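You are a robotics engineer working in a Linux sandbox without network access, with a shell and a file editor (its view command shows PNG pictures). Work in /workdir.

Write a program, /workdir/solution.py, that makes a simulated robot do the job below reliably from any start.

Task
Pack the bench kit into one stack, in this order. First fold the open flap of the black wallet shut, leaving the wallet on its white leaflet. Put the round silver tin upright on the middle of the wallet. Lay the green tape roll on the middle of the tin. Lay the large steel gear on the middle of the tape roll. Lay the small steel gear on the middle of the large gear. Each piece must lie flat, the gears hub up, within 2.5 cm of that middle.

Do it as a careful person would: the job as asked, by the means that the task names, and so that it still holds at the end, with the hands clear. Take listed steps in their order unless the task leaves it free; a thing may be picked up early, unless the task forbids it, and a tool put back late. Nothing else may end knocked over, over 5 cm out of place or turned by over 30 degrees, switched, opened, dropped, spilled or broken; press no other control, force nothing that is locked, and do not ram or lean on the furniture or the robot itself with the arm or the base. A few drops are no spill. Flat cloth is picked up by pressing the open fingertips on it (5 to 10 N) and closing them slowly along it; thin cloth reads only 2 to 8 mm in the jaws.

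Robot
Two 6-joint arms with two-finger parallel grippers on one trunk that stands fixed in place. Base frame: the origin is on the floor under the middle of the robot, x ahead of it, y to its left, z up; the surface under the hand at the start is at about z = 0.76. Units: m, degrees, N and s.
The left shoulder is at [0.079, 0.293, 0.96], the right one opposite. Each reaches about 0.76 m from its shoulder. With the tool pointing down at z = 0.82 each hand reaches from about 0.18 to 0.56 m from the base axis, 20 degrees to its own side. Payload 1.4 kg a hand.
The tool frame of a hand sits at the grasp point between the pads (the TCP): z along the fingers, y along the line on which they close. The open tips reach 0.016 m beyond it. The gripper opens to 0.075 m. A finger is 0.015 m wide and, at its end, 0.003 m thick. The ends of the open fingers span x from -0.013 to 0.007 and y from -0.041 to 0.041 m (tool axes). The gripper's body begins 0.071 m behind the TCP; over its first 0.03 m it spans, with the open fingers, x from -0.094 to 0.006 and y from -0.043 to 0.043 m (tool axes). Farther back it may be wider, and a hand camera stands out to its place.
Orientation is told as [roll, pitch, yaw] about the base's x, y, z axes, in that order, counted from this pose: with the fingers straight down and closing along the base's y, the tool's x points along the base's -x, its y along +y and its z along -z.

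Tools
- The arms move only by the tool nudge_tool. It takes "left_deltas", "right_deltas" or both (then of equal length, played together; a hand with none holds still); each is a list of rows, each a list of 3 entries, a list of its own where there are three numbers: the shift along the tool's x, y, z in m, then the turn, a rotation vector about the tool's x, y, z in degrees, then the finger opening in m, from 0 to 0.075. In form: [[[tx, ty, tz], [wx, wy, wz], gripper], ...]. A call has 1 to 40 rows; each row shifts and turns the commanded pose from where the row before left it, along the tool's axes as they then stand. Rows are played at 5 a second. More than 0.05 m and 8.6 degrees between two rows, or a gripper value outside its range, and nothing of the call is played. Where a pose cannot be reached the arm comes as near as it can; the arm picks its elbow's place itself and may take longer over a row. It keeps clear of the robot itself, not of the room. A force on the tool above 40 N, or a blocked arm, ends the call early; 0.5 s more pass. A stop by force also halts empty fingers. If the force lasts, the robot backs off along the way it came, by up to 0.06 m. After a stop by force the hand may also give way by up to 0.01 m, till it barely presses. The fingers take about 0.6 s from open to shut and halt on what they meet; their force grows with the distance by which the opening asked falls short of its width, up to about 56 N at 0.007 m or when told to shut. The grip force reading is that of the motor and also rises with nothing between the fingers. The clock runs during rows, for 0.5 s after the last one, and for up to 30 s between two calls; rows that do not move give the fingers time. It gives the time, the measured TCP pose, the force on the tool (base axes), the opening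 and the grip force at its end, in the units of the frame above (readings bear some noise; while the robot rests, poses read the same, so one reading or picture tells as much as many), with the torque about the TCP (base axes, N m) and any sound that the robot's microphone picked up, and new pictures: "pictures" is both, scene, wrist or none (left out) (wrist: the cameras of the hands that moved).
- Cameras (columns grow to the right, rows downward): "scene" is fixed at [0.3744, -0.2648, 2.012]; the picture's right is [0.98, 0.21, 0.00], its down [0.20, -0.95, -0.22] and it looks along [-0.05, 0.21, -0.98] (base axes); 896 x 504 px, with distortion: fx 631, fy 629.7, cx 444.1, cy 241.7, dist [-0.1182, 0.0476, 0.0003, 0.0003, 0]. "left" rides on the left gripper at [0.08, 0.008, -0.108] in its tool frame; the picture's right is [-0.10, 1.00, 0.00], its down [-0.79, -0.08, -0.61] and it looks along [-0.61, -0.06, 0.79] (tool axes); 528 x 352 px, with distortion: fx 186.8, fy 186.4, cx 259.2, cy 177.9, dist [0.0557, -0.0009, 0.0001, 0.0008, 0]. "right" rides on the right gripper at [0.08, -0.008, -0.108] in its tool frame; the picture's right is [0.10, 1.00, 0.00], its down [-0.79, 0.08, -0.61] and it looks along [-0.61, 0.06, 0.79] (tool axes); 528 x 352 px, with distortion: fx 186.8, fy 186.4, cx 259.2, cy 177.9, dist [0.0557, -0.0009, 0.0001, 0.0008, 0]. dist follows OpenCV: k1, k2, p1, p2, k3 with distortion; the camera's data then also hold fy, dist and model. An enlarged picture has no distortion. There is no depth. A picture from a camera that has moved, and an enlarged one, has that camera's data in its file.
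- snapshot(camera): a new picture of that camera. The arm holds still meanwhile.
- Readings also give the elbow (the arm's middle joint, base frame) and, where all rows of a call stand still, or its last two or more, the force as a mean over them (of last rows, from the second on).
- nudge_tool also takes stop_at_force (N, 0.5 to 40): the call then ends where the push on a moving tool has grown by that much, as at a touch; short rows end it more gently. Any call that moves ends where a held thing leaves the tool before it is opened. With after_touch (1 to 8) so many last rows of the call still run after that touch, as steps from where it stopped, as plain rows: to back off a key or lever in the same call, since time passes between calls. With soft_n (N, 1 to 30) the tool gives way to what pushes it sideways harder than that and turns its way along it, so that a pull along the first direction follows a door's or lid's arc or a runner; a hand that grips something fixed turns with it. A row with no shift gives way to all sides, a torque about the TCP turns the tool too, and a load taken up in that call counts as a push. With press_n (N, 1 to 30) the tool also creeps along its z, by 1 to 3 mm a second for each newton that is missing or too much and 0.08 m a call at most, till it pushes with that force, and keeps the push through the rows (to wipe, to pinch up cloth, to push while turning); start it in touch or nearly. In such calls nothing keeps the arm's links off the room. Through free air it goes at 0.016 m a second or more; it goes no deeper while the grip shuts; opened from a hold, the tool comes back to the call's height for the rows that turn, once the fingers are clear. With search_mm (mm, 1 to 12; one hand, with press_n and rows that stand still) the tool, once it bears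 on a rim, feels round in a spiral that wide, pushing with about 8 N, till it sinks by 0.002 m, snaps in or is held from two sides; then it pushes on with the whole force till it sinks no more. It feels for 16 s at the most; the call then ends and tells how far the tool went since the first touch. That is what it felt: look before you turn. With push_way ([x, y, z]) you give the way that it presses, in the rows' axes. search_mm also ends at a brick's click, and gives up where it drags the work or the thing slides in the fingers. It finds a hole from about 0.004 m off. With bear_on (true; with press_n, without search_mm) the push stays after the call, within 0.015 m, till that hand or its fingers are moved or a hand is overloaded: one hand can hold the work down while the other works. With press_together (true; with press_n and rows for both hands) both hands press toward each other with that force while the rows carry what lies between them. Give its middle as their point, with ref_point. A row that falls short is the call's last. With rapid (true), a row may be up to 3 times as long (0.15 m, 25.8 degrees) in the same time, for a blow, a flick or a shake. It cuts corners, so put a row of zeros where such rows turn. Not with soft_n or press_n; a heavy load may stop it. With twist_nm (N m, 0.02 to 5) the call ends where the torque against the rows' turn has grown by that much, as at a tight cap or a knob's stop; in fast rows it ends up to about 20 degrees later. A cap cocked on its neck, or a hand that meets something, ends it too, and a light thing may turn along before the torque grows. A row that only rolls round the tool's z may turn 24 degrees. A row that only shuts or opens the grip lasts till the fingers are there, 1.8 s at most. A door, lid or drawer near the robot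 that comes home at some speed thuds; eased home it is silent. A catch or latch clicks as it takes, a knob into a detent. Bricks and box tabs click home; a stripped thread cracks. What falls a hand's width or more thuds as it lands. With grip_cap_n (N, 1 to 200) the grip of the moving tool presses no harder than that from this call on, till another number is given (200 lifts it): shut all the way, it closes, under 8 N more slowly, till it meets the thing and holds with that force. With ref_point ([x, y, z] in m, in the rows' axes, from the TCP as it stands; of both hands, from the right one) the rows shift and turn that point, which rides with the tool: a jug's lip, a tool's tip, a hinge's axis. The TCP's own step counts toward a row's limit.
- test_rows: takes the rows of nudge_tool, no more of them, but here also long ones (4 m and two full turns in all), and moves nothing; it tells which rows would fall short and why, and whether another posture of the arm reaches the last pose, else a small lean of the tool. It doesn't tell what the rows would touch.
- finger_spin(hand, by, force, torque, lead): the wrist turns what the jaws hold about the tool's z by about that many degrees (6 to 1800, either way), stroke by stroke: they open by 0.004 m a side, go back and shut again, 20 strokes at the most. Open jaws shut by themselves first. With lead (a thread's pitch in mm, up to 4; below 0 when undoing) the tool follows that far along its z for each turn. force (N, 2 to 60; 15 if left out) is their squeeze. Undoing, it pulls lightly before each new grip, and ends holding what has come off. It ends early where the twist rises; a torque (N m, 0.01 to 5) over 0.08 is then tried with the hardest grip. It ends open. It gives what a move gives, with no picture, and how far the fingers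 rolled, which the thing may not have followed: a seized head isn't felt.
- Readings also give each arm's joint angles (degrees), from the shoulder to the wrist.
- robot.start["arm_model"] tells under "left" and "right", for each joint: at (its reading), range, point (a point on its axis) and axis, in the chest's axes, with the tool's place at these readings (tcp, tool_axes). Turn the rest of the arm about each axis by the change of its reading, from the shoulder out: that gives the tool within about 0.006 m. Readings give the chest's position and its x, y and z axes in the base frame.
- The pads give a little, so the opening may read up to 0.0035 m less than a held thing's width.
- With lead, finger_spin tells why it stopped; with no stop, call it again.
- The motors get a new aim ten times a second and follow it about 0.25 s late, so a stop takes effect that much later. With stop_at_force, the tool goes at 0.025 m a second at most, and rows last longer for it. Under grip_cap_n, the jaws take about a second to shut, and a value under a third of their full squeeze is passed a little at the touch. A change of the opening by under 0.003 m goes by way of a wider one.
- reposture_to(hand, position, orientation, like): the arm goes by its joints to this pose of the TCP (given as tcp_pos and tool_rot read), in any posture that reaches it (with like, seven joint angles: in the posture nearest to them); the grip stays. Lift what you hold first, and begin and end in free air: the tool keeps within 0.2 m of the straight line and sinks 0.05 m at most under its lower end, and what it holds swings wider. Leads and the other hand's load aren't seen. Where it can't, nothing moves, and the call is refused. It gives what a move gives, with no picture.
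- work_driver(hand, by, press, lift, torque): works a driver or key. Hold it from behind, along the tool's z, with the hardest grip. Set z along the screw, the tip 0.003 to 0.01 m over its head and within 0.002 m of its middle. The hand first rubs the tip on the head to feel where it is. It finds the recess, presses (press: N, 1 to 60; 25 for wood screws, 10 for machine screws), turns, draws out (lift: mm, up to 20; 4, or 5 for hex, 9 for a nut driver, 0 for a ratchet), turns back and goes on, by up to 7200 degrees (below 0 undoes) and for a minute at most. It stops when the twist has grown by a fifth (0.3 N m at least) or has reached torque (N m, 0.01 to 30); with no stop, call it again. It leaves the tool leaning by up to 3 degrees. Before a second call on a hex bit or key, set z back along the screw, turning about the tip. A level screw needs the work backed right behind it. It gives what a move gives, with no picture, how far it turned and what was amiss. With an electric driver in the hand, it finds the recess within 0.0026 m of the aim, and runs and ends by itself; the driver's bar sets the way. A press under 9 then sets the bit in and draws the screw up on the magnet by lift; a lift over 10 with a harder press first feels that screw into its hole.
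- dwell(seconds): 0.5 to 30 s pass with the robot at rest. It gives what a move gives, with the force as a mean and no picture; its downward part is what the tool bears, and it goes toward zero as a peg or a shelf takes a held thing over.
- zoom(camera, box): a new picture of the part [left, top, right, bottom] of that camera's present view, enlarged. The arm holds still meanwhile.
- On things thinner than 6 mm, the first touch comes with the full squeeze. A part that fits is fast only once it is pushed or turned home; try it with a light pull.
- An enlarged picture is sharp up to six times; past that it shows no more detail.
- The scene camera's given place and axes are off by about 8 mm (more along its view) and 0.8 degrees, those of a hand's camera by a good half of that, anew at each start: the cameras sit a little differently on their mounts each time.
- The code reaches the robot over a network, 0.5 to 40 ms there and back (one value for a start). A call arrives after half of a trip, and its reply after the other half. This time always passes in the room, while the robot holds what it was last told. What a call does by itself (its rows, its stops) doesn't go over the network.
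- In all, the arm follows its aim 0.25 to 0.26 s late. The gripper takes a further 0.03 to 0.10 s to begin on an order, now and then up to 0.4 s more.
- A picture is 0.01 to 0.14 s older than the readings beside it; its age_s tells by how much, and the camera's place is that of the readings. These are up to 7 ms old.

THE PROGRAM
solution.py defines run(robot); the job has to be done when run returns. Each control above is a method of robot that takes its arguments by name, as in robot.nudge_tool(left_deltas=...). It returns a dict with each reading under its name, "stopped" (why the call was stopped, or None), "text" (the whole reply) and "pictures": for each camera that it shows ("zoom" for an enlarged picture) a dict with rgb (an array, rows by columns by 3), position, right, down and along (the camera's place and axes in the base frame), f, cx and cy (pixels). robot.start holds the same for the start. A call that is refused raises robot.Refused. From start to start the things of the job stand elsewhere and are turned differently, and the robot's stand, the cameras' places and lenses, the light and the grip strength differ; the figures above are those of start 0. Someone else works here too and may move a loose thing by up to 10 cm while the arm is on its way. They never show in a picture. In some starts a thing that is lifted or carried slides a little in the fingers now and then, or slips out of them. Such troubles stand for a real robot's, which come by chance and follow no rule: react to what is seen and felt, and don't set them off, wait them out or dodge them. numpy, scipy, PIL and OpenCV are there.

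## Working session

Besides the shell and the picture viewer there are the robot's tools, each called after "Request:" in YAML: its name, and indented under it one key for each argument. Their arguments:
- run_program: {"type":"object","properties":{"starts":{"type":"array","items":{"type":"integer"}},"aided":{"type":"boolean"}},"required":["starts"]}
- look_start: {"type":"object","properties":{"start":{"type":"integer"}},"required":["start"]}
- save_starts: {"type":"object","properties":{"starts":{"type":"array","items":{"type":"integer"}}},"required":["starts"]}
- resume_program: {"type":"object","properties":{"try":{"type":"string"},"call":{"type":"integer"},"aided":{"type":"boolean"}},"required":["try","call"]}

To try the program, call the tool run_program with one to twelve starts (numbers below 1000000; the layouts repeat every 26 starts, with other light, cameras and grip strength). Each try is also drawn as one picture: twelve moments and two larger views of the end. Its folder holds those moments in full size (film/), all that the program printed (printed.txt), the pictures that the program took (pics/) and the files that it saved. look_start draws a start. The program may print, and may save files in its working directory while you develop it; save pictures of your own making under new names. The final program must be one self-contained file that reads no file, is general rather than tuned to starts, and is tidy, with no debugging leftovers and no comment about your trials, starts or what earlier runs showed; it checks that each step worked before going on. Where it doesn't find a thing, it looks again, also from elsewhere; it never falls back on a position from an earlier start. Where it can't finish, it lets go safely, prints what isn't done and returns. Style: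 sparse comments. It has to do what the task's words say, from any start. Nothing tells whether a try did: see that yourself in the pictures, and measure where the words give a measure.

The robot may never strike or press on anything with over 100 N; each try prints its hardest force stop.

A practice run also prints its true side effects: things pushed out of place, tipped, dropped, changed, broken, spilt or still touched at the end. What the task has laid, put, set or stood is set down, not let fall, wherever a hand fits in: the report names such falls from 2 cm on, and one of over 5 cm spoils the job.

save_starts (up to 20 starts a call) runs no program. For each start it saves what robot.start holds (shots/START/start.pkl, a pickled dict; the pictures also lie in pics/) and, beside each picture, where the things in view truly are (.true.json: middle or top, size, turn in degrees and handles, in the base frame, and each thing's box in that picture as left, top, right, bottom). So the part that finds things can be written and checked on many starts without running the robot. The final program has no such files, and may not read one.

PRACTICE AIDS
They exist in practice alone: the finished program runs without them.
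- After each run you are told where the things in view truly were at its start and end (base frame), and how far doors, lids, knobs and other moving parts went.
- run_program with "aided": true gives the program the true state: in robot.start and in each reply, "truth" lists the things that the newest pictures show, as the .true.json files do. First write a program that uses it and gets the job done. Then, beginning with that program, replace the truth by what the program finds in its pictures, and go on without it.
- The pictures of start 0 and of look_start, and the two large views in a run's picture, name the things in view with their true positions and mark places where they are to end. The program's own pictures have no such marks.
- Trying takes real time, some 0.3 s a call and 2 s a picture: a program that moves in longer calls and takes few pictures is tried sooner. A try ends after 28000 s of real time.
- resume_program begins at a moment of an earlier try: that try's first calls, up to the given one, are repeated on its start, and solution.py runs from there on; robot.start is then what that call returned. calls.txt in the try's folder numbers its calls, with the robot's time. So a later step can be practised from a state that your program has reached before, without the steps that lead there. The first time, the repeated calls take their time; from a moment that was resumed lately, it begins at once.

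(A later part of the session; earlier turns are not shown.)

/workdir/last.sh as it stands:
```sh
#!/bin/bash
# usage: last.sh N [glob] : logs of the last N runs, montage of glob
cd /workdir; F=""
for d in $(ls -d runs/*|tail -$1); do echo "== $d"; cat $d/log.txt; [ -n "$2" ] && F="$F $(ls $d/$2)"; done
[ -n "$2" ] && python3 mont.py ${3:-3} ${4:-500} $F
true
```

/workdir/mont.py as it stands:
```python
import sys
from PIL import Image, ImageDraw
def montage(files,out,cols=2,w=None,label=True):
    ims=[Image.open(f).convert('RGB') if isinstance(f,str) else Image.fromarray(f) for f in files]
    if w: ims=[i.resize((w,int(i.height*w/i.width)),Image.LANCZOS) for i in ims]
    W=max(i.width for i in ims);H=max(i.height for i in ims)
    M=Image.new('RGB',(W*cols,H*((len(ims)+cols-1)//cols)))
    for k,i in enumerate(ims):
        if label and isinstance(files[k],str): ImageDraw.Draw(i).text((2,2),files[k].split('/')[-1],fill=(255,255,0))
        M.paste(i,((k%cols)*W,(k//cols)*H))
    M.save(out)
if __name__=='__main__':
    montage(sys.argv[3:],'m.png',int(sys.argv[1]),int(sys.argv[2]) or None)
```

Request:
run_program:
  starts: [1,4,6,10,17,21,3,20]
  aided: false

```text
start 1: the program ran to its end; ended at 47 s after 28 calls; force stops 0; side effects: none; picture: runs/020_start1/film.png
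truly, at the start (base frame, m): wallet flap middle [0.674, -0.088, 0.791], turned to 150.3 degrees (shut 0.0, open 175.0); grease tin middle [0.53, 0.15, 0.773], turned -90.0 degrees; wallet middle [0.659, 0.015, 0.767], turned -82.0 degrees; insulating tape middle [0.453, -0.033, 0.769], turned 153.0 degrees; grease tin lid middle [0.53, 0.15, 0.784], turned -90.0 degrees; large spur gear middle [0.569, -0.21, 0.768], turned -129.0 degrees; small spur gear middle [0.451, 0.182, 0.768], turned 157.0 degrees; measuring jug middle [0.49, -0.53, 0.858], turned -90.0 degrees; motor lead middle [0.667, 0.206, 0.766]; five-way motor plug middle [0.662, 0.234, 0.764], turned -13.0 degrees; pinion middle [0.693, 0.171, 0.79], turned to -0.0 degrees (shut 0.0, open 360.0); hollow-ended pulley middle [0.688, 0.249, 0.79], turned to 0.0 degrees (shut 0.0, open 360.0); brass-pinion round stepper motor middle [0.692, 0.173, 0.771], turned -146.0 degrees; ferrite-lead round stepper motor middle [0.69, 0.249, 0.77], turned -91.0 degrees; parts leaflet middle [0.674, 0.02, 0.762], its own corners [[0.591, 0.092, 0.76], [0.591, 0.08, 0.761], [0.744, 0.091, 0.772], [0.747, 0.102, 0.76]], 52% lying open; brushed motor middle [0.674, 0.369, 0.779], turned 91.0 degrees
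truly, at the end (base frame, m): wallet flap middle [0.674, -0.088, 0.791], turned to 150.3 degrees (shut 0.0, open 175.0); grease tin middle [0.53, 0.15, 0.773], turned -90.0 degrees; wallet middle [0.659, 0.015, 0.767], turned -82.0 degrees; insulating tape middle [0.453, -0.033, 0.769], turned 153.0 degrees; grease tin lid middle [0.53, 0.15, 0.784], turned -90.0 degrees; large spur gear middle [0.569, -0.21, 0.768], turned -129.0 degrees; small spur gear middle [0.451, 0.182, 0.768], turned 157.0 degrees; parts leaflet middle [0.674, 0.02, 0.762], its own corners [[0.591, 0.092, 0.76], [0.591, 0.08, 0.761], [0.744, 0.091, 0.772], [0.747, 0.102, 0.76]], 52% lying open; end-stop lever middle [0.74, 0.091, 0.778], turned to -0.0 degrees (shut 0.0, open 8.0); end-stop block middle [0.754, 0.105, 0.774], turned -89.0 degrees; pinion middle [0.693, 0.171, 0.79], turned to -0.0 degrees (shut 0.0, open 360.0); tester power key middle [0.664, -0.25, 0.814], slid to -0.0 (shut 0.0, open 0.002); brass-pinion round stepper motor middle [0.692, 0.173, 0.771], turned -146.0 degrees; thick guide rod middle [0.777, 0.091, 0.765], turned -91.0 degrees; pinion middle [0.742, 0.159, 0.784], turned to -0.0 degrees (shut 0.0, open 360.0); thick guide rod middle [0.788, 0.083, 0.765], turned -91.0 degrees
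truly, parts that move: wallet flap turns from 0 (shut) to 175 (open) degrees: 150.3 at the start, 150.3 to 150.3 on the way, 150.3 at the end; pinion turns from 0 (shut) to 360 (open) degrees: -0 at the start, -0 to -0 on the way, -0 at the end; hollow-ended pulley turns from 0 (shut) to 360 (open) degrees: 0 at the start, 0 to 0 on the way, 0 at the end; tester power key slides from 0 (shut) to 2 (open) mm: -0 at the start, -0 to -0 on the way, -0 at the end; tester speed dial turns from 0 (shut) to 120 (open) degrees: 0 at the start, 0 to 0 on the way, 0 at the end; tester run key slides from 0 (shut) to 2 (open) mm: -0 at the start, -0 to -0 on the way, -0 at the end; tester ohm key slides from 0 (shut) to 2 (open) mm: -0 at the start, -0 to -0 on the way, -0 at the end; tester direction knob turns from 0 (shut) to 60 (open) degrees: 0 at the start, 0 to 0 on the way, 0 at the end

start 4: the program ran to its end; ended at 40 s after 21 calls; force stops 0; side effects: none; picture: runs/020_start4/film.png
truly, at the start (base frame, m): wallet flap middle [0.35, -0.045, 0.791], turned to 149.6 degrees (shut 0.0, open 175.0); grease tin middle [0.48, 0.1, 0.773], turned -90.0 degrees; wallet middle [0.434, -0.106, 0.767], turned 144.0 degrees; insulating tape middle [0.409, -0.352, 0.769], turned 40.0 degrees; grease tin lid middle [0.48, 0.1, 0.784], turned -90.0 degrees; large spur gear middle [0.546, -0.258, 0.768], turned -49.0 degrees; small spur gear middle [0.345, 0.041, 0.768], turned 30.0 degrees; parts leaflet middle [0.427, -0.12, 0.762], its own corners [[0.536, -0.111, 0.76], [0.528, -0.103, 0.761], [0.428, -0.222, 0.763], [0.435, -0.23, 0.76]], 52% lying open; tester power key middle [0.614, -0.3, 0.814], slid to -0.0 (shut 0.0, open 0.002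); tester run key middle [0.614, -0.331, 0.814], slid to -0.0 (shut 0.0, open 0.002); tester ohm key middle [0.614, -0.362, 0.814], slid to -0.0 (shut 0.0, open 0.002); tester speed dial middle [0.645, -0.31, 0.821], turned to 0.0 degrees (shut 0.0, open 120.0); tester direction knob middle [0.645, -0.358, 0.821], turned to 0.0 degrees (shut 0.0, open 60.0); measuring jug middle [0.44, -0.58, 0.858], turned -90.0 degrees; stepper tester middle [0.65, -0.28, 0.786], turned -90.0 degrees; motor lead middle [0.617, 0.156, 0.766]
truly, at the end (base frame, m): wallet flap middle [0.35, -0.045, 0.791], turned to 149.6 degrees (shut 0.0, open 175.0); grease tin middle [0.48, 0.1, 0.773], turned -90.0 degrees; wallet middle [0.434, -0.106, 0.767], turned 144.0 degrees; insulating tape middle [0.409, -0.352, 0.769], turned 40.0 degrees; grease tin lid middle [0.48, 0.1, 0.784], turned -90.0 degrees; large spur gear middle [0.546, -0.258, 0.768], turned -49.0 degrees; small spur gear middle [0.345, 0.041, 0.768], turned 30.0 degrees; parts leaflet middle [0.427, -0.12, 0.762], its own corners [[0.536, -0.111, 0.76], [0.528, -0.103, 0.761], [0.428, -0.222, 0.763], [0.435, -0.23, 0.76]], 52% lying open; tester power key middle [0.614, -0.3, 0.814], slid to -0.0 (shut 0.0, open 0.002); tester run key middle [0.614, -0.331, 0.814], slid to -0.0 (shut 0.0, open 0.002); tester speed dial middle [0.645, -0.31, 0.821], turned to 0.0 degrees (shut 0.0, open 120.0); stepper tester middle [0.65, -0.28, 0.786], turned -90.0 degrees; tester ohm key middle [0.614, -0.362, 0.814], slid to -0.0 (shut 0.0, open 0.002); tester direction knob middle [0.645, -0.358, 0.821], turned to 0.0 degrees (shut 0.0, open 60.0); end-stop block middle [0.704, 0.054, 0.773], turned -90.0 degrees; pinion middle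 [0.643, 0.121, 0.79], turned to -0.0 degrees (shut 0.0, open 360.0)
truly, parts that move: wallet flap turns from 0 (shut) to 175 (open) degrees: 149.6 at the start, 149.6 to 149.6 on the way, 149.6 at the end; tester power key slides from 0 (shut) to 2 (open) mm: -0 at the start, -0 to -0 on the way, -0 at the end; tester run key slides from 0 (shut) to 2 (open) mm: -0 at the start, -0 to -0 on the way, -0 at the end; tester ohm key slides from 0 (shut) to 2 (open) mm: -0 at the start, -0 to -0 on the way, -0 at the end; tester speed dial turns from 0 (shut) to 120 (open) degrees: 0 at the start, 0 to 0 on the way, 0 at the end; tester direction knob turns from 0 (shut) to 60 (open) degrees: 0 at the start, 0 to 0 on the way, 0 at the end; vice screw bar turns from 0 (shut) to 200 (open) degrees: 0 at the start, 0 to 0 on the way, 0 at the end; vice jaw slides from 0 (shut) to 80 (open) mm: 0 at the start, 0 to 0 on the way, 0 at the end

start 6: the program ran to its end; ended at 25 s after 22 calls; force stops 0; side effects: none; picture: runs/020_start6/film.png
truly, at the start (base frame, m): wallet flap middle [0.475, 0.541, 0.791], turned to 150.0 degrees (shut 0.0, open 175.0); grease tin middle [0.269, 0.481, 0.773], turned -45.0 degrees; wallet middle [0.437, 0.444, 0.767], turned 69.0 degrees; insulating tape middle [0.574, 0.136, 0.769], turned 38.0 degrees; grease tin lid middle [0.269, 0.481, 0.784], turned -45.0 degrees; large spur gear middle [0.488, 0.167, 0.768], turned 68.0 degrees; small spur gear middle [0.305, 0.249, 0.768], turned -149.0 degrees; five-way motor plug middle [0.302, 0.633, 0.764], turned 32.0 degrees; motor lead middle [0.326, 0.617, 0.766]; ferrite-lead round stepper motor middle [0.312, 0.664, 0.77], turned -46.0 degrees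; brushed motor middle [0.215, 0.737, 0.779], turned 136.0 degrees; pinion middle [0.369, 0.611, 0.79], turned to -0.0 degrees (shut 0.0, open 360.0); brass-pinion round stepper motor middle [0.368, 0.612, 0.771], turned -101.0 degrees; motor lead middle [0.329, 0.69, 0.771]; phase wire middle [0.168, 0.776, 0.767]; motor lead middle [0.299, 0.741, 0.771]
truly, at the end (base frame, m): wallet flap middle [0.475, 0.541, 0.791], turned to 150.0 degrees (shut 0.0, open 175.0); grease tin middle [0.269, 0.481, 0.773], turned -45.0 degrees; wallet middle [0.437, 0.444, 0.767], turned 69.0 degrees; insulating tape middle [0.574, 0.136, 0.769], turned 38.0 degrees; grease tin lid middle [0.269, 0.481, 0.784], turned -45.0 degrees; large spur gear middle [0.488, 0.167, 0.768], turned 68.0 degrees; small spur gear middle [0.305, 0.249, 0.768], turned -149.0 degrees; pinion middle [0.412, 0.637, 0.784], turned to -0.0 degrees (shut 0.0, open 360.0); end-stop lead middle [0.413, 0.644, 0.782]; pinion middle [0.369, 0.611, 0.79], turned to -0.0 degrees (shut 0.0, open 360.0); end-stop block middle [0.459, 0.607, 0.773], turned -45.0 degrees; black-faced round stepper motor middle [0.409, 0.638, 0.768], turned -115.0 degrees; brass-pinion round stepper motor middle [0.368, 0.612, 0.771], turned -101.0 degrees; motor lead middle [0.398, 0.68, 0.779]; thick guide rod middle [0.486, 0.614, 0.765], turned -46.0 degrees; thick guide rod middle [0.498, 0.616, 0.765], turned -46.0 degrees
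truly, parts that move: wallet flap turns from 0 (shut) to 175 (open) degrees: 150 at the start, 150 to 150 on the way, 150 at the end; pinion turns from 0 (shut) to 360 (open) degrees: -0 at the start, -0 to -0 on the way, -0 at the end; hollow-ended pulley turns from 0 (shut) to 360 (open) degrees: 0 at the start, 0 to 0 on the way, 0 at the end; pinion turns from 0 (shut) to 360 (open) degrees: -0 at the start, -0 to -0 on the way, -0 at the end; pinion turns from 0 (shut) to 360 (open) degrees: -0 at the start, -0 to -0 on the way, -0 at the end; pinion turns from 0 (shut) to 360 (open) degrees: -0 at the start, -0 to -0 on the way, -0 at the end; end-stop lever turns from 0 (shut) to 8 (open) degrees: -0 at the start, -0 to -0 on the way, -0 at the end

start 10: the program ran to its end; ended at 54 s after 29 calls; force stops 0; side effects: none; picture: runs/020_start10/film.png
truly, at the start (base frame, m): wallet flap middle [0.442, -0.062, 0.791], turned to 150.0 degrees (shut 0.0, open 175.0); grease tin middle [0.43, 0.15, 0.773], turned -90.0 degrees; wallet middle [0.543, -0.04, 0.767], turned -168.0 degrees; insulating tape middle [0.306, -0.289, 0.769], turned -149.0 degrees; grease tin lid middle [0.43, 0.15, 0.784], turned -90.0 degrees; large spur gear middle [0.445, -0.148, 0.768], turned 169.0 degrees; small spur gear middle [0.399, 0.063, 0.768], turned 25.0 degrees; tester power key middle [0.564, -0.25, 0.814], slid to -0.0 (shut 0.0, open 0.002); tester run key middle [0.564, -0.281, 0.814], slid to -0.0 (shut 0.0, open 0.002); tester ohm key middle [0.564, -0.312, 0.814], slid to -0.0 (shut 0.0, open 0.002); tester speed dial middle [0.595, -0.26, 0.821], turned to 0.0 degrees (shut 0.0, open 120.0); tester direction knob middle [0.595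, -0.308, 0.821], turned to 0.0 degrees (shut 0.0, open 60.0); measuring jug middle [0.39, -0.53, 0.858], turned -90.0 degrees; stepper tester middle [0.6, -0.23, 0.786], turned -90.0 degrees; parts leaflet middle [0.549, -0.054, 0.762], its own corners [[0.615, 0.033, 0.76], [0.603, 0.033, 0.761], [0.626, -0.12, 0.765], [0.636, -0.122, 0.76]], 52% lying open; motor lead middle [0.567, 0.206, 0.766]
truly, at the end (base frame, m): wallet flap middle [0.442, -0.062, 0.791], turned to 150.0 degrees (shut 0.0, open 175.0); grease tin middle [0.43, 0.15, 0.773], turned -90.0 degrees; wallet middle [0.543, -0.04, 0.767], turned -168.0 degrees; insulating tape middle [0.306, -0.289, 0.769], turned -149.0 degrees; grease tin lid middle [0.43, 0.15, 0.784], turned -90.0 degrees; large spur gear middle [0.445, -0.148, 0.768], turned 169.0 degrees; small spur gear middle [0.399, 0.063, 0.768], turned 25.0 degrees; parts leaflet middle [0.549, -0.054, 0.762], its own corners [[0.615, 0.033, 0.76], [0.603, 0.033, 0.761], [0.626, -0.12, 0.765], [0.636, -0.122, 0.76]], 52% lying open; end-stop lever middle [0.639, 0.091, 0.777], turned to -0.0 degrees (shut 0.0, open 8.0); thin guide rod middle [0.697, 0.039, 0.764], turned -91.0 degrees; end-stop block middle [0.654, 0.104, 0.773], turned -90.0 degrees; thin guide rod middle [0.706, 0.035, 0.764], turned -91.0 degrees; thick guide rod middle [0.677, 0.09, 0.765], turned -91.0 degrees; thick guide rod middle [0.688, 0.083, 0.765], turned -91.0 degrees; switch lever middle [0.72, 0.063, 0.763], turned to -0.0 degrees (shut 0.0, open 8.0); limit switch middle [0.72, 0.068, 0.763], turned -96.0 degrees
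truly, parts that move: wallet flap turns from 0 (shut) to 175 (open) degrees: 150 at the start, 150 to 150 on the way, 150 at the end; tester power key slides from 0 (shut) to 2 (open) mm: -0 at the start, -0 to -0 on the way, -0 at the end; tester run key slides from 0 (shut) to 2 (open) mm: -0 at the start, -0 to -0 on the way, -0 at the end; tester ohm key slides from 0 (shut) to 2 (open) mm: -0 at the start, -0 to -0 on the way, -0 at the end; tester speed dial turns from 0 (shut) to 120 (open) degrees: 0 at the start, 0 to 0 on the way, 0 at the end; tester direction knob turns from 0 (shut) to 60 (open) degrees: 0 at the start, 0 to 0 on the way, 0 at the end; end-stop lever turns from 0 (shut) to 8 (open) degrees: -0 at the start, -0 to -0 on the way, -0 at the end; pinion turns from 0 (shut) to 360 (open) degrees: -0 at the start, -0 to -0 on the way, -0 at the end

start 17: the program ran to its end; ended at 50 s after 27 calls; force stops 0; side effects: none; picture: runs/020_start17/film.png
truly, at the start (base frame, m): wallet flap middle [0.704, 0.08, 0.792], turned to 149.2 degrees (shut 0.0, open 175.0); grease tin middle [0.48, 0.2, 0.773], turned -90.0 degrees; wallet middle [0.601, 0.08, 0.767], turned 0.0 degrees; insulating tape middle [0.424, -0.013, 0.769], turned -135.0 degrees; grease tin lid middle [0.48, 0.2, 0.784], turned -90.0 degrees; large spur gear middle [0.465, -0.206, 0.768], turned -170.0 degrees; small spur gear middle [0.49, 0.076, 0.768], turned 28.0 degrees; parts leaflet middle [0.598, 0.095, 0.762], its own corners [[0.515, 0.024, 0.76], [0.527, 0.022, 0.761], [0.538, 0.177, 0.763], [0.528, 0.18, 0.76]], 52% lying open; motor lead middle [0.617, 0.256, 0.766]; pinion middle [0.643, 0.221, 0.79], turned to -0.0 degrees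 (shut 0.0, open 360.0); five-way motor plug middle [0.612, 0.284, 0.764], turned -13.0 degrees; brass-pinion round stepper motor middle [0.642, 0.223, 0.771], turned -146.0 degrees; tester power key middle [0.614, -0.2, 0.814], slid to -0.0 (shut 0.0, open 0.002); hollow-ended pulley middle [0.638, 0.299, 0.79], turned to 0.0 degrees (shut 0.0, open 360.0); tester run key middle [0.614, -0.231, 0.814], slid to -0.0 (shut 0.0, open 0.002); ferrite-lead round stepper motor middle [0.64, 0.299, 0.77], turned -91.0 degrees
truly, at the end (base frame, m): wallet flap middle [0.704, 0.08, 0.792], turned to 149.2 degrees (shut 0.0, open 175.0); grease tin middle [0.48, 0.2, 0.773], turned -90.0 degrees; wallet middle [0.601, 0.08, 0.767], turned 0.0 degrees; insulating tape middle [0.424, -0.013, 0.769], turned -135.0 degrees; grease tin lid middle [0.48, 0.2, 0.784], turned -90.0 degrees; large spur gear middle [0.465, -0.206, 0.768], turned -170.0 degrees; small spur gear middle [0.49, 0.076, 0.768], turned 28.0 degrees; parts leaflet middle [0.598, 0.095, 0.762], its own corners [[0.515, 0.024, 0.76], [0.527, 0.022, 0.761], [0.538, 0.177, 0.763], [0.528, 0.18, 0.76]], 52% lying open; end-stop lever middle [0.689, 0.141, 0.777], turned to -0.0 degrees (shut 0.0, open 8.0); end-stop block middle [0.704, 0.154, 0.773], turned -90.0 degrees; thick guide rod middle [0.727, 0.141, 0.765], turned -91.0 degrees; pinion middle [0.692, 0.209, 0.784], turned to -0.0 degrees (shut 0.0, open 360.0); thick guide rod middle [0.738, 0.133, 0.765], turned -91.0 degrees; end-stop lead middle [0.697, 0.213, 0.782]; black-faced round stepper motor middle [0.691, 0.212, 0.768], turned -160.0 degrees; limit switch middle [0.769, 0.149, 0.763], turned -90.0 degrees
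truly, parts that move: wallet flap turns from 0 (shut) to 175 (open) degrees: 149.2 at the start, 149.2 to 149.2 on the way, 149.2 at the end; pinion turns from 0 (shut) to 360 (open) degrees: -0 at the start, -0 to -0 on the way, -0 at the end; tester power key slides from 0 (shut) to 2 (open) mm: -0 at the start, -0 to -0 on the way, -0 at the end; hollow-ended pulley turns from 0 (shut) to 360 (open) degrees: 0 at the start, 0 to 0 on the way, 0 at the end; tester run key slides from 0 (shut) to 2 (open) mm: -0 at the start, -0 to -0 on the way, -0 at the end; tester ohm key slides from 0 (shut) to 2 (open) mm: -0 at the start, -0 to -0 on the way, -0 at the end; tester speed dial turns from 0 (shut) to 120 (open) degrees: 0 at the start, 0 to 0 on the way, 0 at the end; tester direction knob turns from 0 (shut) to 60 (open) degrees: 0 at the start, 0 to 0 on the way, 0 at the end

start 21: the program ran to its end; ended at 35 s after 23 calls; force stops 0; side effects: none; picture: runs/020_start21/film.png
truly, at the start (base frame, m): wallet flap middle [0.693, -0.034, 0.792], turned to 149.2 degrees (shut 0.0, open 175.0); grease tin middle [0.48, 0.1, 0.773], turned -90.0 degrees; wallet middle [0.601, -0.081, 0.767], turned 27.0 degrees; insulating tape middle [0.466, -0.142, 0.769], turned 41.0 degrees; grease tin lid middle [0.48, 0.1, 0.784], turned -90.0 degrees; large spur gear middle [0.415, -0.273, 0.768], turned 166.0 degrees; small spur gear middle [0.386, 0.048, 0.768], turned 120.0 degrees; tester power key middle [0.614, -0.3, 0.814], slid to -0.0 (shut 0.0, open 0.002); tester run key middle [0.614, -0.331, 0.814], slid to -0.0 (shut 0.0, open 0.002); tester ohm key middle [0.614, -0.362, 0.814], slid to -0.0 (shut 0.0, open 0.002);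 tester speed dial middle [0.645, -0.31, 0.821], turned to 0.0 degrees (shut 0.0, open 120.0); parts leaflet middle [0.591, -0.069, 0.762], its own corners [[0.55, -0.17, 0.76], [0.562, -0.167, 0.761], [0.5, -0.024, 0.763], [0.49, -0.026, 0.76]], 52% lying open; tester direction knob middle [0.645, -0.358, 0.821], turned to 0.0 degrees (shut 0.0, open 60.0); stepper tester middle [0.65, -0.28, 0.786], turned -90.0 degrees; measuring jug middle [0.44, -0.58, 0.858], turned -90.0 degrees; motor lead middle [0.617, 0.156, 0.766]
truly, at the end (base frame, m): wallet flap middle [0.693, -0.034, 0.792], turned to 149.2 degrees (shut 0.0, open 175.0); wallet middle [0.601, -0.081, 0.767], turned 27.0 degrees; insulating tape middle [0.466, -0.142, 0.769], turned 41.0 degrees; grease tin lid middle [0.48, 0.1, 0.784], turned -90.0 degrees; large spur gear middle [0.415, -0.273, 0.768], turned 166.0 degrees; small spur gear middle [0.386, 0.048, 0.768], turned 120.0 degrees; parts leaflet middle [0.591, -0.069, 0.762], its own corners [[0.55, -0.17, 0.76], [0.562, -0.167, 0.761], [0.5, -0.024, 0.763], [0.49, -0.026, 0.76]], 52% lying open; end-stop lever middle [0.689, 0.041, 0.777], turned to -0.0 degrees (shut 0.0, open 8.0); end-stop block middle [0.704, 0.054, 0.773], turned -90.0 degrees; pinion middle [0.692, 0.109, 0.784], turned to -0.0 degrees (shut 0.0, open 360.0); pinion middle [0.643, 0.121, 0.79], turned to -0.0 degrees (shut 0.0, open 360.0); end-stop lead middle [0.697, 0.113, 0.782]; thick guide rod middle [0.727, 0.04, 0.765], turned -91.0 degrees; black-faced round stepper motor middle [0.691, 0.112, 0.768], turned -160.0 degrees; thick guide rod middle [0.738, 0.033, 0.765], turned -91.0 degrees; brass-pinion round stepper motor middle [0.642, 0.122, 0.771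], turned -146.0 degrees
truly, parts that move: wallet flap turns from 0 (shut) to 175 (open) degrees: 149.2 at the start, 149.2 to 149.2 on the way, 149.2 at the end; tester power key slides from 0 (shut) to 2 (open) mm: -0 at the start, -0 to -0 on the way, -0 at the end; tester run key slides from 0 (shut) to 2 (open) mm: -0 at the start, -0 to -0 on the way, -0 at the end; tester ohm key slides from 0 (shut) to 2 (open) mm: -0 at the start, -0 to -0 on the way, -0 at the end; tester speed dial turns from 0 (shut) to 120 (open) degrees: 0 at the start, 0 to 0 on the way, 0 at the end; tester direction knob turns from 0 (shut) to 60 (open) degrees: 0 at the start, 0 to 0 on the way, 0 at the end; vice screw bar turns from 0 (shut) to 200 (open) degrees: 0 at the start, 0 to 0 on the way, 0 at the end; vice jaw slides from 0 (shut) to 80 (open) mm: 0 at the start, 0 to 0 on the way, 0 at the end

start 3: the program ran to its end; ended at 50 s after 28 calls; force stops 0; side effects: none; picture: runs/020_start3/film.png
truly, at the start (base frame, m): wallet flap middle [0.626, -0.137, 0.792], turned to 149.6 degrees (shut 0.0, open 175.0); grease tin middle [0.48, 0.15, 0.773], turned -90.0 degrees; wallet middle [0.605, -0.036, 0.767], turned -78.0 degrees; insulating tape middle [0.401, -0.175, 0.769], turned -116.0 degrees; grease tin lid middle [0.48, 0.15, 0.784], turned -90.0 degrees; large spur gear middle [0.538, -0.272, 0.768], turned -172.0 degrees; small spur gear middle [0.455, 0.016, 0.768], turned -171.0 degrees; motor lead middle [0.617, 0.206, 0.766]; pinion middle [0.643, 0.171, 0.79], turned to -0.0 degrees (shut 0.0, open 360.0); five-way motor plug middle [0.612, 0.234, 0.764], turned -13.0 degrees; brass-pinion round stepper motor middle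 [0.642, 0.172, 0.771], turned -146.0 degrees; parts leaflet middle [0.619, -0.03, 0.762], its own corners [[0.532, 0.036, 0.76], [0.533, 0.024, 0.761], [0.686, 0.046, 0.763], [0.687, 0.056, 0.76]], 52% lying open; hollow-ended pulley middle [0.638, 0.249, 0.79], turned to 0.0 degrees (shut 0.0, open 360.0); tester power key middle [0.614, -0.25, 0.814], slid to -0.0 (shut 0.0, open 0.002); tester run key middle [0.614, -0.281, 0.814], slid to -0.0 (shut 0.0, open 0.002); ferrite-lead round stepper motor middle [0.64, 0.249, 0.77], turned -91.0 degrees
truly, at the end (base frame, m): wallet flap middle [0.626, -0.137, 0.792], turned to 149.6 degrees (shut 0.0, open 175.0); grease tin middle [0.48, 0.15, 0.773], turned -90.0 degrees; wallet middle [0.605, -0.036, 0.767], turned -78.0 degrees; insulating tape middle [0.401, -0.175, 0.769], turned -116.0 degrees; grease tin lid middle [0.48, 0.15, 0.784], turned -90.0 degrees; large spur gear middle [0.538, -0.272, 0.768], turned -172.0 degrees; small spur gear middle [0.455, 0.016, 0.768], turned -171.0 degrees; parts leaflet middle [0.619, -0.03, 0.762], its own corners [[0.532, 0.036, 0.76], [0.533, 0.024, 0.761], [0.686, 0.046, 0.763], [0.687, 0.056, 0.76]], 52% lying open; end-stop lever middle [0.689, 0.091, 0.777], turned to -0.0 degrees (shut 0.0, open 8.0); end-stop block middle [0.704, 0.104, 0.773], turned -90.0 degrees; thin guide rod middle [0.747, 0.039, 0.764], turned -91.0 degrees; thick guide rod middle [0.727, 0.09, 0.765], turned -91.0 degrees; tester power key middle [0.614, -0.25, 0.814], slid to -0.0 (shut 0.0, open 0.002); thick guide rod middle [0.738, 0.083, 0.765], turned -91.0 degrees; thin guide rod middle [0.756, 0.035, 0.764], turned -91.0 degrees; tester run key middle [0.614, -0.281, 0.814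], slid to -0.0 (shut 0.0, open 0.002)
truly, parts that move: wallet flap turns from 0 (shut) to 175 (open) degrees: 149.6 at the start, 149.6 to 149.6 on the way, 149.6 at the end; pinion turns from 0 (shut) to 360 (open) degrees: -0 at the start, -0 to -0 on the way, -0 at the end; hollow-ended pulley turns from 0 (shut) to 360 (open) degrees: 0 at the start, 0 to 0 on the way, 0 at the end; tester power key slides from 0 (shut) to 2 (open) mm: -0 at the start, -0 to -0 on the way, -0 at the end; tester run key slides from 0 (shut) to 2 (open) mm: -0 at the start, -0 to -0 on the way, -0 at the end; pinion turns from 0 (shut) to 360 (open) degrees: -0 at the start, -0 to -0 on the way, -0 at the end; pinion turns from 0 (shut) to 360 (open) degrees: -0 at the start, -0 to -0 on the way, -0 at the end; tester speed dial turns from 0 (shut) to 120 (open) degrees: 0 at the start, 0 to 0 on the way, 0 at the end

start 20: the program ran to its end; ended at 36 s after 21 calls; force stops 0; side effects: none; picture: runs/020_start20/film.png
truly, at the start (base frame, m): wallet flap middle [0.705, -0.002, 0.792], turned to 149.7 degrees (shut 0.0, open 175.0); grease tin middle [0.48, 0.2, 0.773], turned -90.0 degrees; wallet middle [0.61, 0.039, 0.767], turned -23.0 degrees; insulating tape middle [0.384, -0.125, 0.769], turned -99.0 degrees; grease tin lid middle [0.48, 0.2, 0.784], turned -90.0 degrees; large spur gear middle [0.534, -0.227, 0.768], turned -117.0 degrees; small spur gear middle [0.458, -0.028, 0.768], turned 103.0 degrees; measuring jug middle [0.44, -0.48, 0.858], turned -90.0 degrees; tester power key middle [0.614, -0.2, 0.814], slid to -0.0 (shut 0.0, open 0.002); tester run key middle [0.614, -0.231, 0.814], slid to -0.0 (shut 0.0, open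 0.002); tester ohm key middle [0.614, -0.262, 0.814], slid to -0.0 (shut 0.0, open 0.002); tester speed dial middle [0.645, -0.21, 0.821], turned to 0.0 degrees (shut 0.0, open 120.0); tester direction knob middle [0.645, -0.258, 0.821], turned to 0.0 degrees (shut 0.0, open 60.0); stepper tester middle [0.65, -0.18, 0.786], turned -90.0 degrees; parts leaflet middle [0.613, 0.054, 0.762], its own corners [[0.509, 0.021, 0.76], [0.519, 0.015, 0.761], [0.59, 0.153, 0.763], [0.581, 0.159, 0.76]], 52% lying open; pinion middle [0.643, 0.221, 0.79], turned to -0.0 degrees (shut 0.0, open 360.0)
truly, at the end (base frame, m): wallet flap middle [0.705, -0.002, 0.792], turned to 149.7 degrees (shut 0.0, open 175.0); grease tin middle [0.48, 0.2, 0.773], turned -90.0 degrees; wallet middle [0.61, 0.039, 0.767], turned -23.0 degrees; insulating tape middle [0.384, -0.125, 0.769], turned -99.0 degrees; grease tin lid middle [0.48, 0.2, 0.784], turned -90.0 degrees; large spur gear middle [0.534, -0.227, 0.768], turned -117.0 degrees; small spur gear middle [0.458, -0.028, 0.768], turned 103.0 degrees; parts leaflet middle [0.613, 0.054, 0.762], its own corners [[0.509, 0.021, 0.76], [0.519, 0.015, 0.761], [0.59, 0.153, 0.763], [0.581, 0.159, 0.76]], 52% lying open; end-stop block middle [0.704, 0.154, 0.773], turned -90.0 degrees; thick guide rod middle [0.727, 0.14, 0.765], turned -91.0 degrees; thin guide rod middle [0.747, 0.089, 0.764], turned -91.0 degrees; stepper tester middle [0.65, -0.18, 0.786], turned -90.0 degrees; pinion middle [0.643, 0.221, 0.79], turned to -0.0 degrees (shut 0.0, open 360.0); thick guide rod middle [0.738, 0.133, 0.765], turned -91.0 degrees; brass-pinion round stepper motor middle [0.642, 0.222, 0.771], turned -146.0 degrees; thin guide rod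 middle [0.756, 0.085, 0.764], turned -91.0 degrees
truly, parts that move: wallet flap turns from 0 (shut) to 175 (open) degrees: 149.7 at the start, 149.7 to 149.7 on the way, 149.7 at the end; tester power key slides from 0 (shut) to 2 (open) mm: -0 at the start, -0 to -0 on the way, -0 at the end; tester run key slides from 0 (shut) to 2 (open) mm: -0 at the start, -0 to -0 on the way, -0 at the end; tester ohm key slides from 0 (shut) to 2 (open) mm: -0 at the start, -0 to -0 on the way, -0 at the end; tester speed dial turns from 0 (shut) to 120 (open) degrees: 0 at the start, 0 to 0 on the way, 0 at the end; tester direction knob turns from 0 (shut) to 60 (open) degrees: 0 at the start, 0 to 0 on the way, 0 at the end; pinion turns from 0 (shut) to 360 (open) degrees: -0 at the start, -0 to -0 on the way, -0 at the end; ultrasonic bath timer knob turns from 0 (shut) to 270 (open) degrees: 0 at the start, 0 to 0 on the way, 0 at the end
```

```bash
cd /workdir && ./last.sh 8 | grep -v "^fingers\|^found" | cut -c1-220; python3 mont.py 4 450 $(for d in runs/020_*; do ls $d/d*_hand.jpg | tail -1; done) $(for d in runs/020_*; do ls $d/d*_hand.jpg | head -1; done)
```

```text
== runs/020_start1
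scene wallet 0.823 [ 0.657 -0.061  0.771] yaw -81.8 angle 173.7
wallet right 0.844 off [14.8 22.8 -0.8] angle 149.6 skew [-1.1 -0.4  1. ]
{'side': 'right', 'turned': 0, 'tilt': 62, 'spin': -70, 'across': 0.022, 'slant': np.float64(0.31), 'gap': 45, 'room': 45, 'low': 30, 'risk': 12.5} (15, 40, 45, 0, 16) 60.0
wallet left 0.862 off [ 9.4 14.6  6.3] angle 150.0 skew [-0.2 -0.4  3.8]
wallet right 0.527 off [6.6 3.1 0.9] angle 155.5 skew [ 0.3 -0.3  1.6]
== runs/020_start10
scene wallet 0.903 [ 0.469 -0.056  0.771] yaw -167.9 angle 154.5
wallet right 0.754 off [  5.2 -20.8 -10.5] angle 142.4 skew [ 0.4 -0.8 -3.6]
{'side': 'right', 'turned': 10, 'tilt': 54, 'spin': 70, 'across': 0, 'slant': np.float64(0.09), 'gap': 51, 'room': 22, 'low': 35, 'risk': 3.8} (-30, 40, 90, -0.018, 16) 60.0
wallet left 0.875 off [ 21.3 -11.7   4.1] angle 150.4 skew [ 1.8  1.9 -0.1]
wallet right 0.576 off [-14.5 -25.8   4.4] angle 134.5 skew [ 1.4 -0.8 -1.6]
== runs/020_start17
scene wallet 0.879 [0.677 0.069 0.771] yaw 0.604 angle 156.7
wallet left 0.94 off [-14.6  12.3  -4.3] angle 148.5 skew [-1.9 -1.   3.4]
{'side': 'left', 'turned': -20, 'tilt': 69, 'spin': 50, 'across': -0.03, 'slant': np.float64(1.5), 'gap': 21, 'room': 5, 'low': 18, 'risk': 40.2} (15, 40, -90, -0.018, 31) 75.0
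wallet right 0.764 off [-20.2   9.3  -5.6] angle 150.4 skew [ 0.3 -2.8  1. ]
wallet left 0.674 off [ 4.6 -7.5 -5.5] angle 150.4 skew [-0.827 -0.001  0.658]
== runs/020_start20
scene wallet 0.931 [0.644 0.018 0.771] yaw -22.6 angle 156.7
wallet left 0.981 off [ 20.  -12.9   7.4] angle 146.8 skew [-0.9  0.2  2.7]
{'side': 'right', 'turned': 20, 'tilt': 69, 'spin': -50, 'across': 0.03, 'slant': np.float64(0.69), 'gap': 41, 'room': 5, 'low': 34, 'risk': 17.6} (-15, 40, -90, 0, 18) 60.0
wallet right 0.157 off [-18.5   8.3   1.7] angle 161.1 skew [-0.168  0.069 -0.975]
Traceback (most recent call last):
  File "solution.py", line 15, in run
    f.prepare(arm,sight)
    ~~~~~~~~~^^^^^^^^^^^
  File "/workdir/task.py", line 88, in prepare
    raise Failed("the flap is not where it was seen")
arm.Failed: the flap is not where it was seen

== runs/020_start21
scene wallet 0.77 [ 0.635 -0.068  0.771] yaw 27.2 angle 154.5
wallet right 0.849 off [19.4 14.5  4.9] angle 148.7 skew [ 0.7  0.3 -2. ]
{'side': 'left', 'turned': -10, 'tilt': 69, 'spin': 50, 'across': -0.03, 'slant': np.float64(0.72), 'gap': 40, 'room': 14, 'low': 30, 'risk': 17.5} (0, 40, -45, -0.018, 69) 60.0
wallet left 0.295 off [21.3  6.4 -6. ] angle 151.5 skew [-0.7 -0.4 -2.7]
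Traceback (most recent call last):
  File "solution.py", line 15, in run
    f.prepare(arm,sight)
    ~~~~~~~~~^^^^^^^^^^^
  File "/workdir/task.py", line 88, in prepare
    raise Failed("the flap is not where it was seen")
arm.Failed: the flap is not where it was seen

== runs/020_start3
scene wallet 0.814 [ 0.62  -0.089  0.772] yaw -78.5 angle 157.8
wallet right 0.725 off [6.2 9.6 8.3] angle 154.2 skew [-1.3 -0.5 -0.4]
{'side': 'right', 'turned': 20, 'tilt': 69, 'spin': 90, 'across': 0.022, 'slant': np.float64(0.43), 'gap': 41, 'room': 13, 'low': 25, 'risk': 13.6} (-15, 40, 45, 0, 15) 60.0
wallet left 0.722 off [-0.8 -0.   1.1] angle 149.7 skew [ 0.4 -1.   1.6]
wallet right 0.664 off [-5.7 -0.4  5.8] angle 150.5 skew [-3.   1.9  0.2]
== runs/020_start4
scene wallet 0.766 [ 0.389 -0.094  0.771] yaw 144.2 angle 153.7
wallet right 0.835 off [-14.2   1.   -8.1] angle 148.1 skew [ 0.8 -2.1  5.4]
{'side': 'left', 'turned': -10, 'tilt': 46, 'spin': -70, 'across': 0.022, 'slant': np.float64(0.28), 'gap': 50, 'room': 33, 'low': 33, 'risk': 10.2} (60, 28, -90, 0, 39) 60.0
wallet left 0.567 off [  0.1 -21.6   5.4] angle 149.2 skew [2.3 0.1 1.1]
== runs/020_start6
scene wallet 0.822 [0.45  0.493 0.772] yaw 68.7 angle 152.6
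wallet left 0.839 off [5.  8.  1.8] angle 150.9 skew [-1.8 -1.5  1.4]
{'side': 'left', 'turned': -60, 'tilt': 54, 'spin': 70, 'across': -0.03, 'slant': np.float64(0.48), 'gap': 46, 'room': 25, 'low': 31, 'risk': 16.4} None 150.9
wallet left 0.633 off [ -7.6   5.1 -10.5] angle 148.8 skew [-0.5 -1.3  1.1]
```

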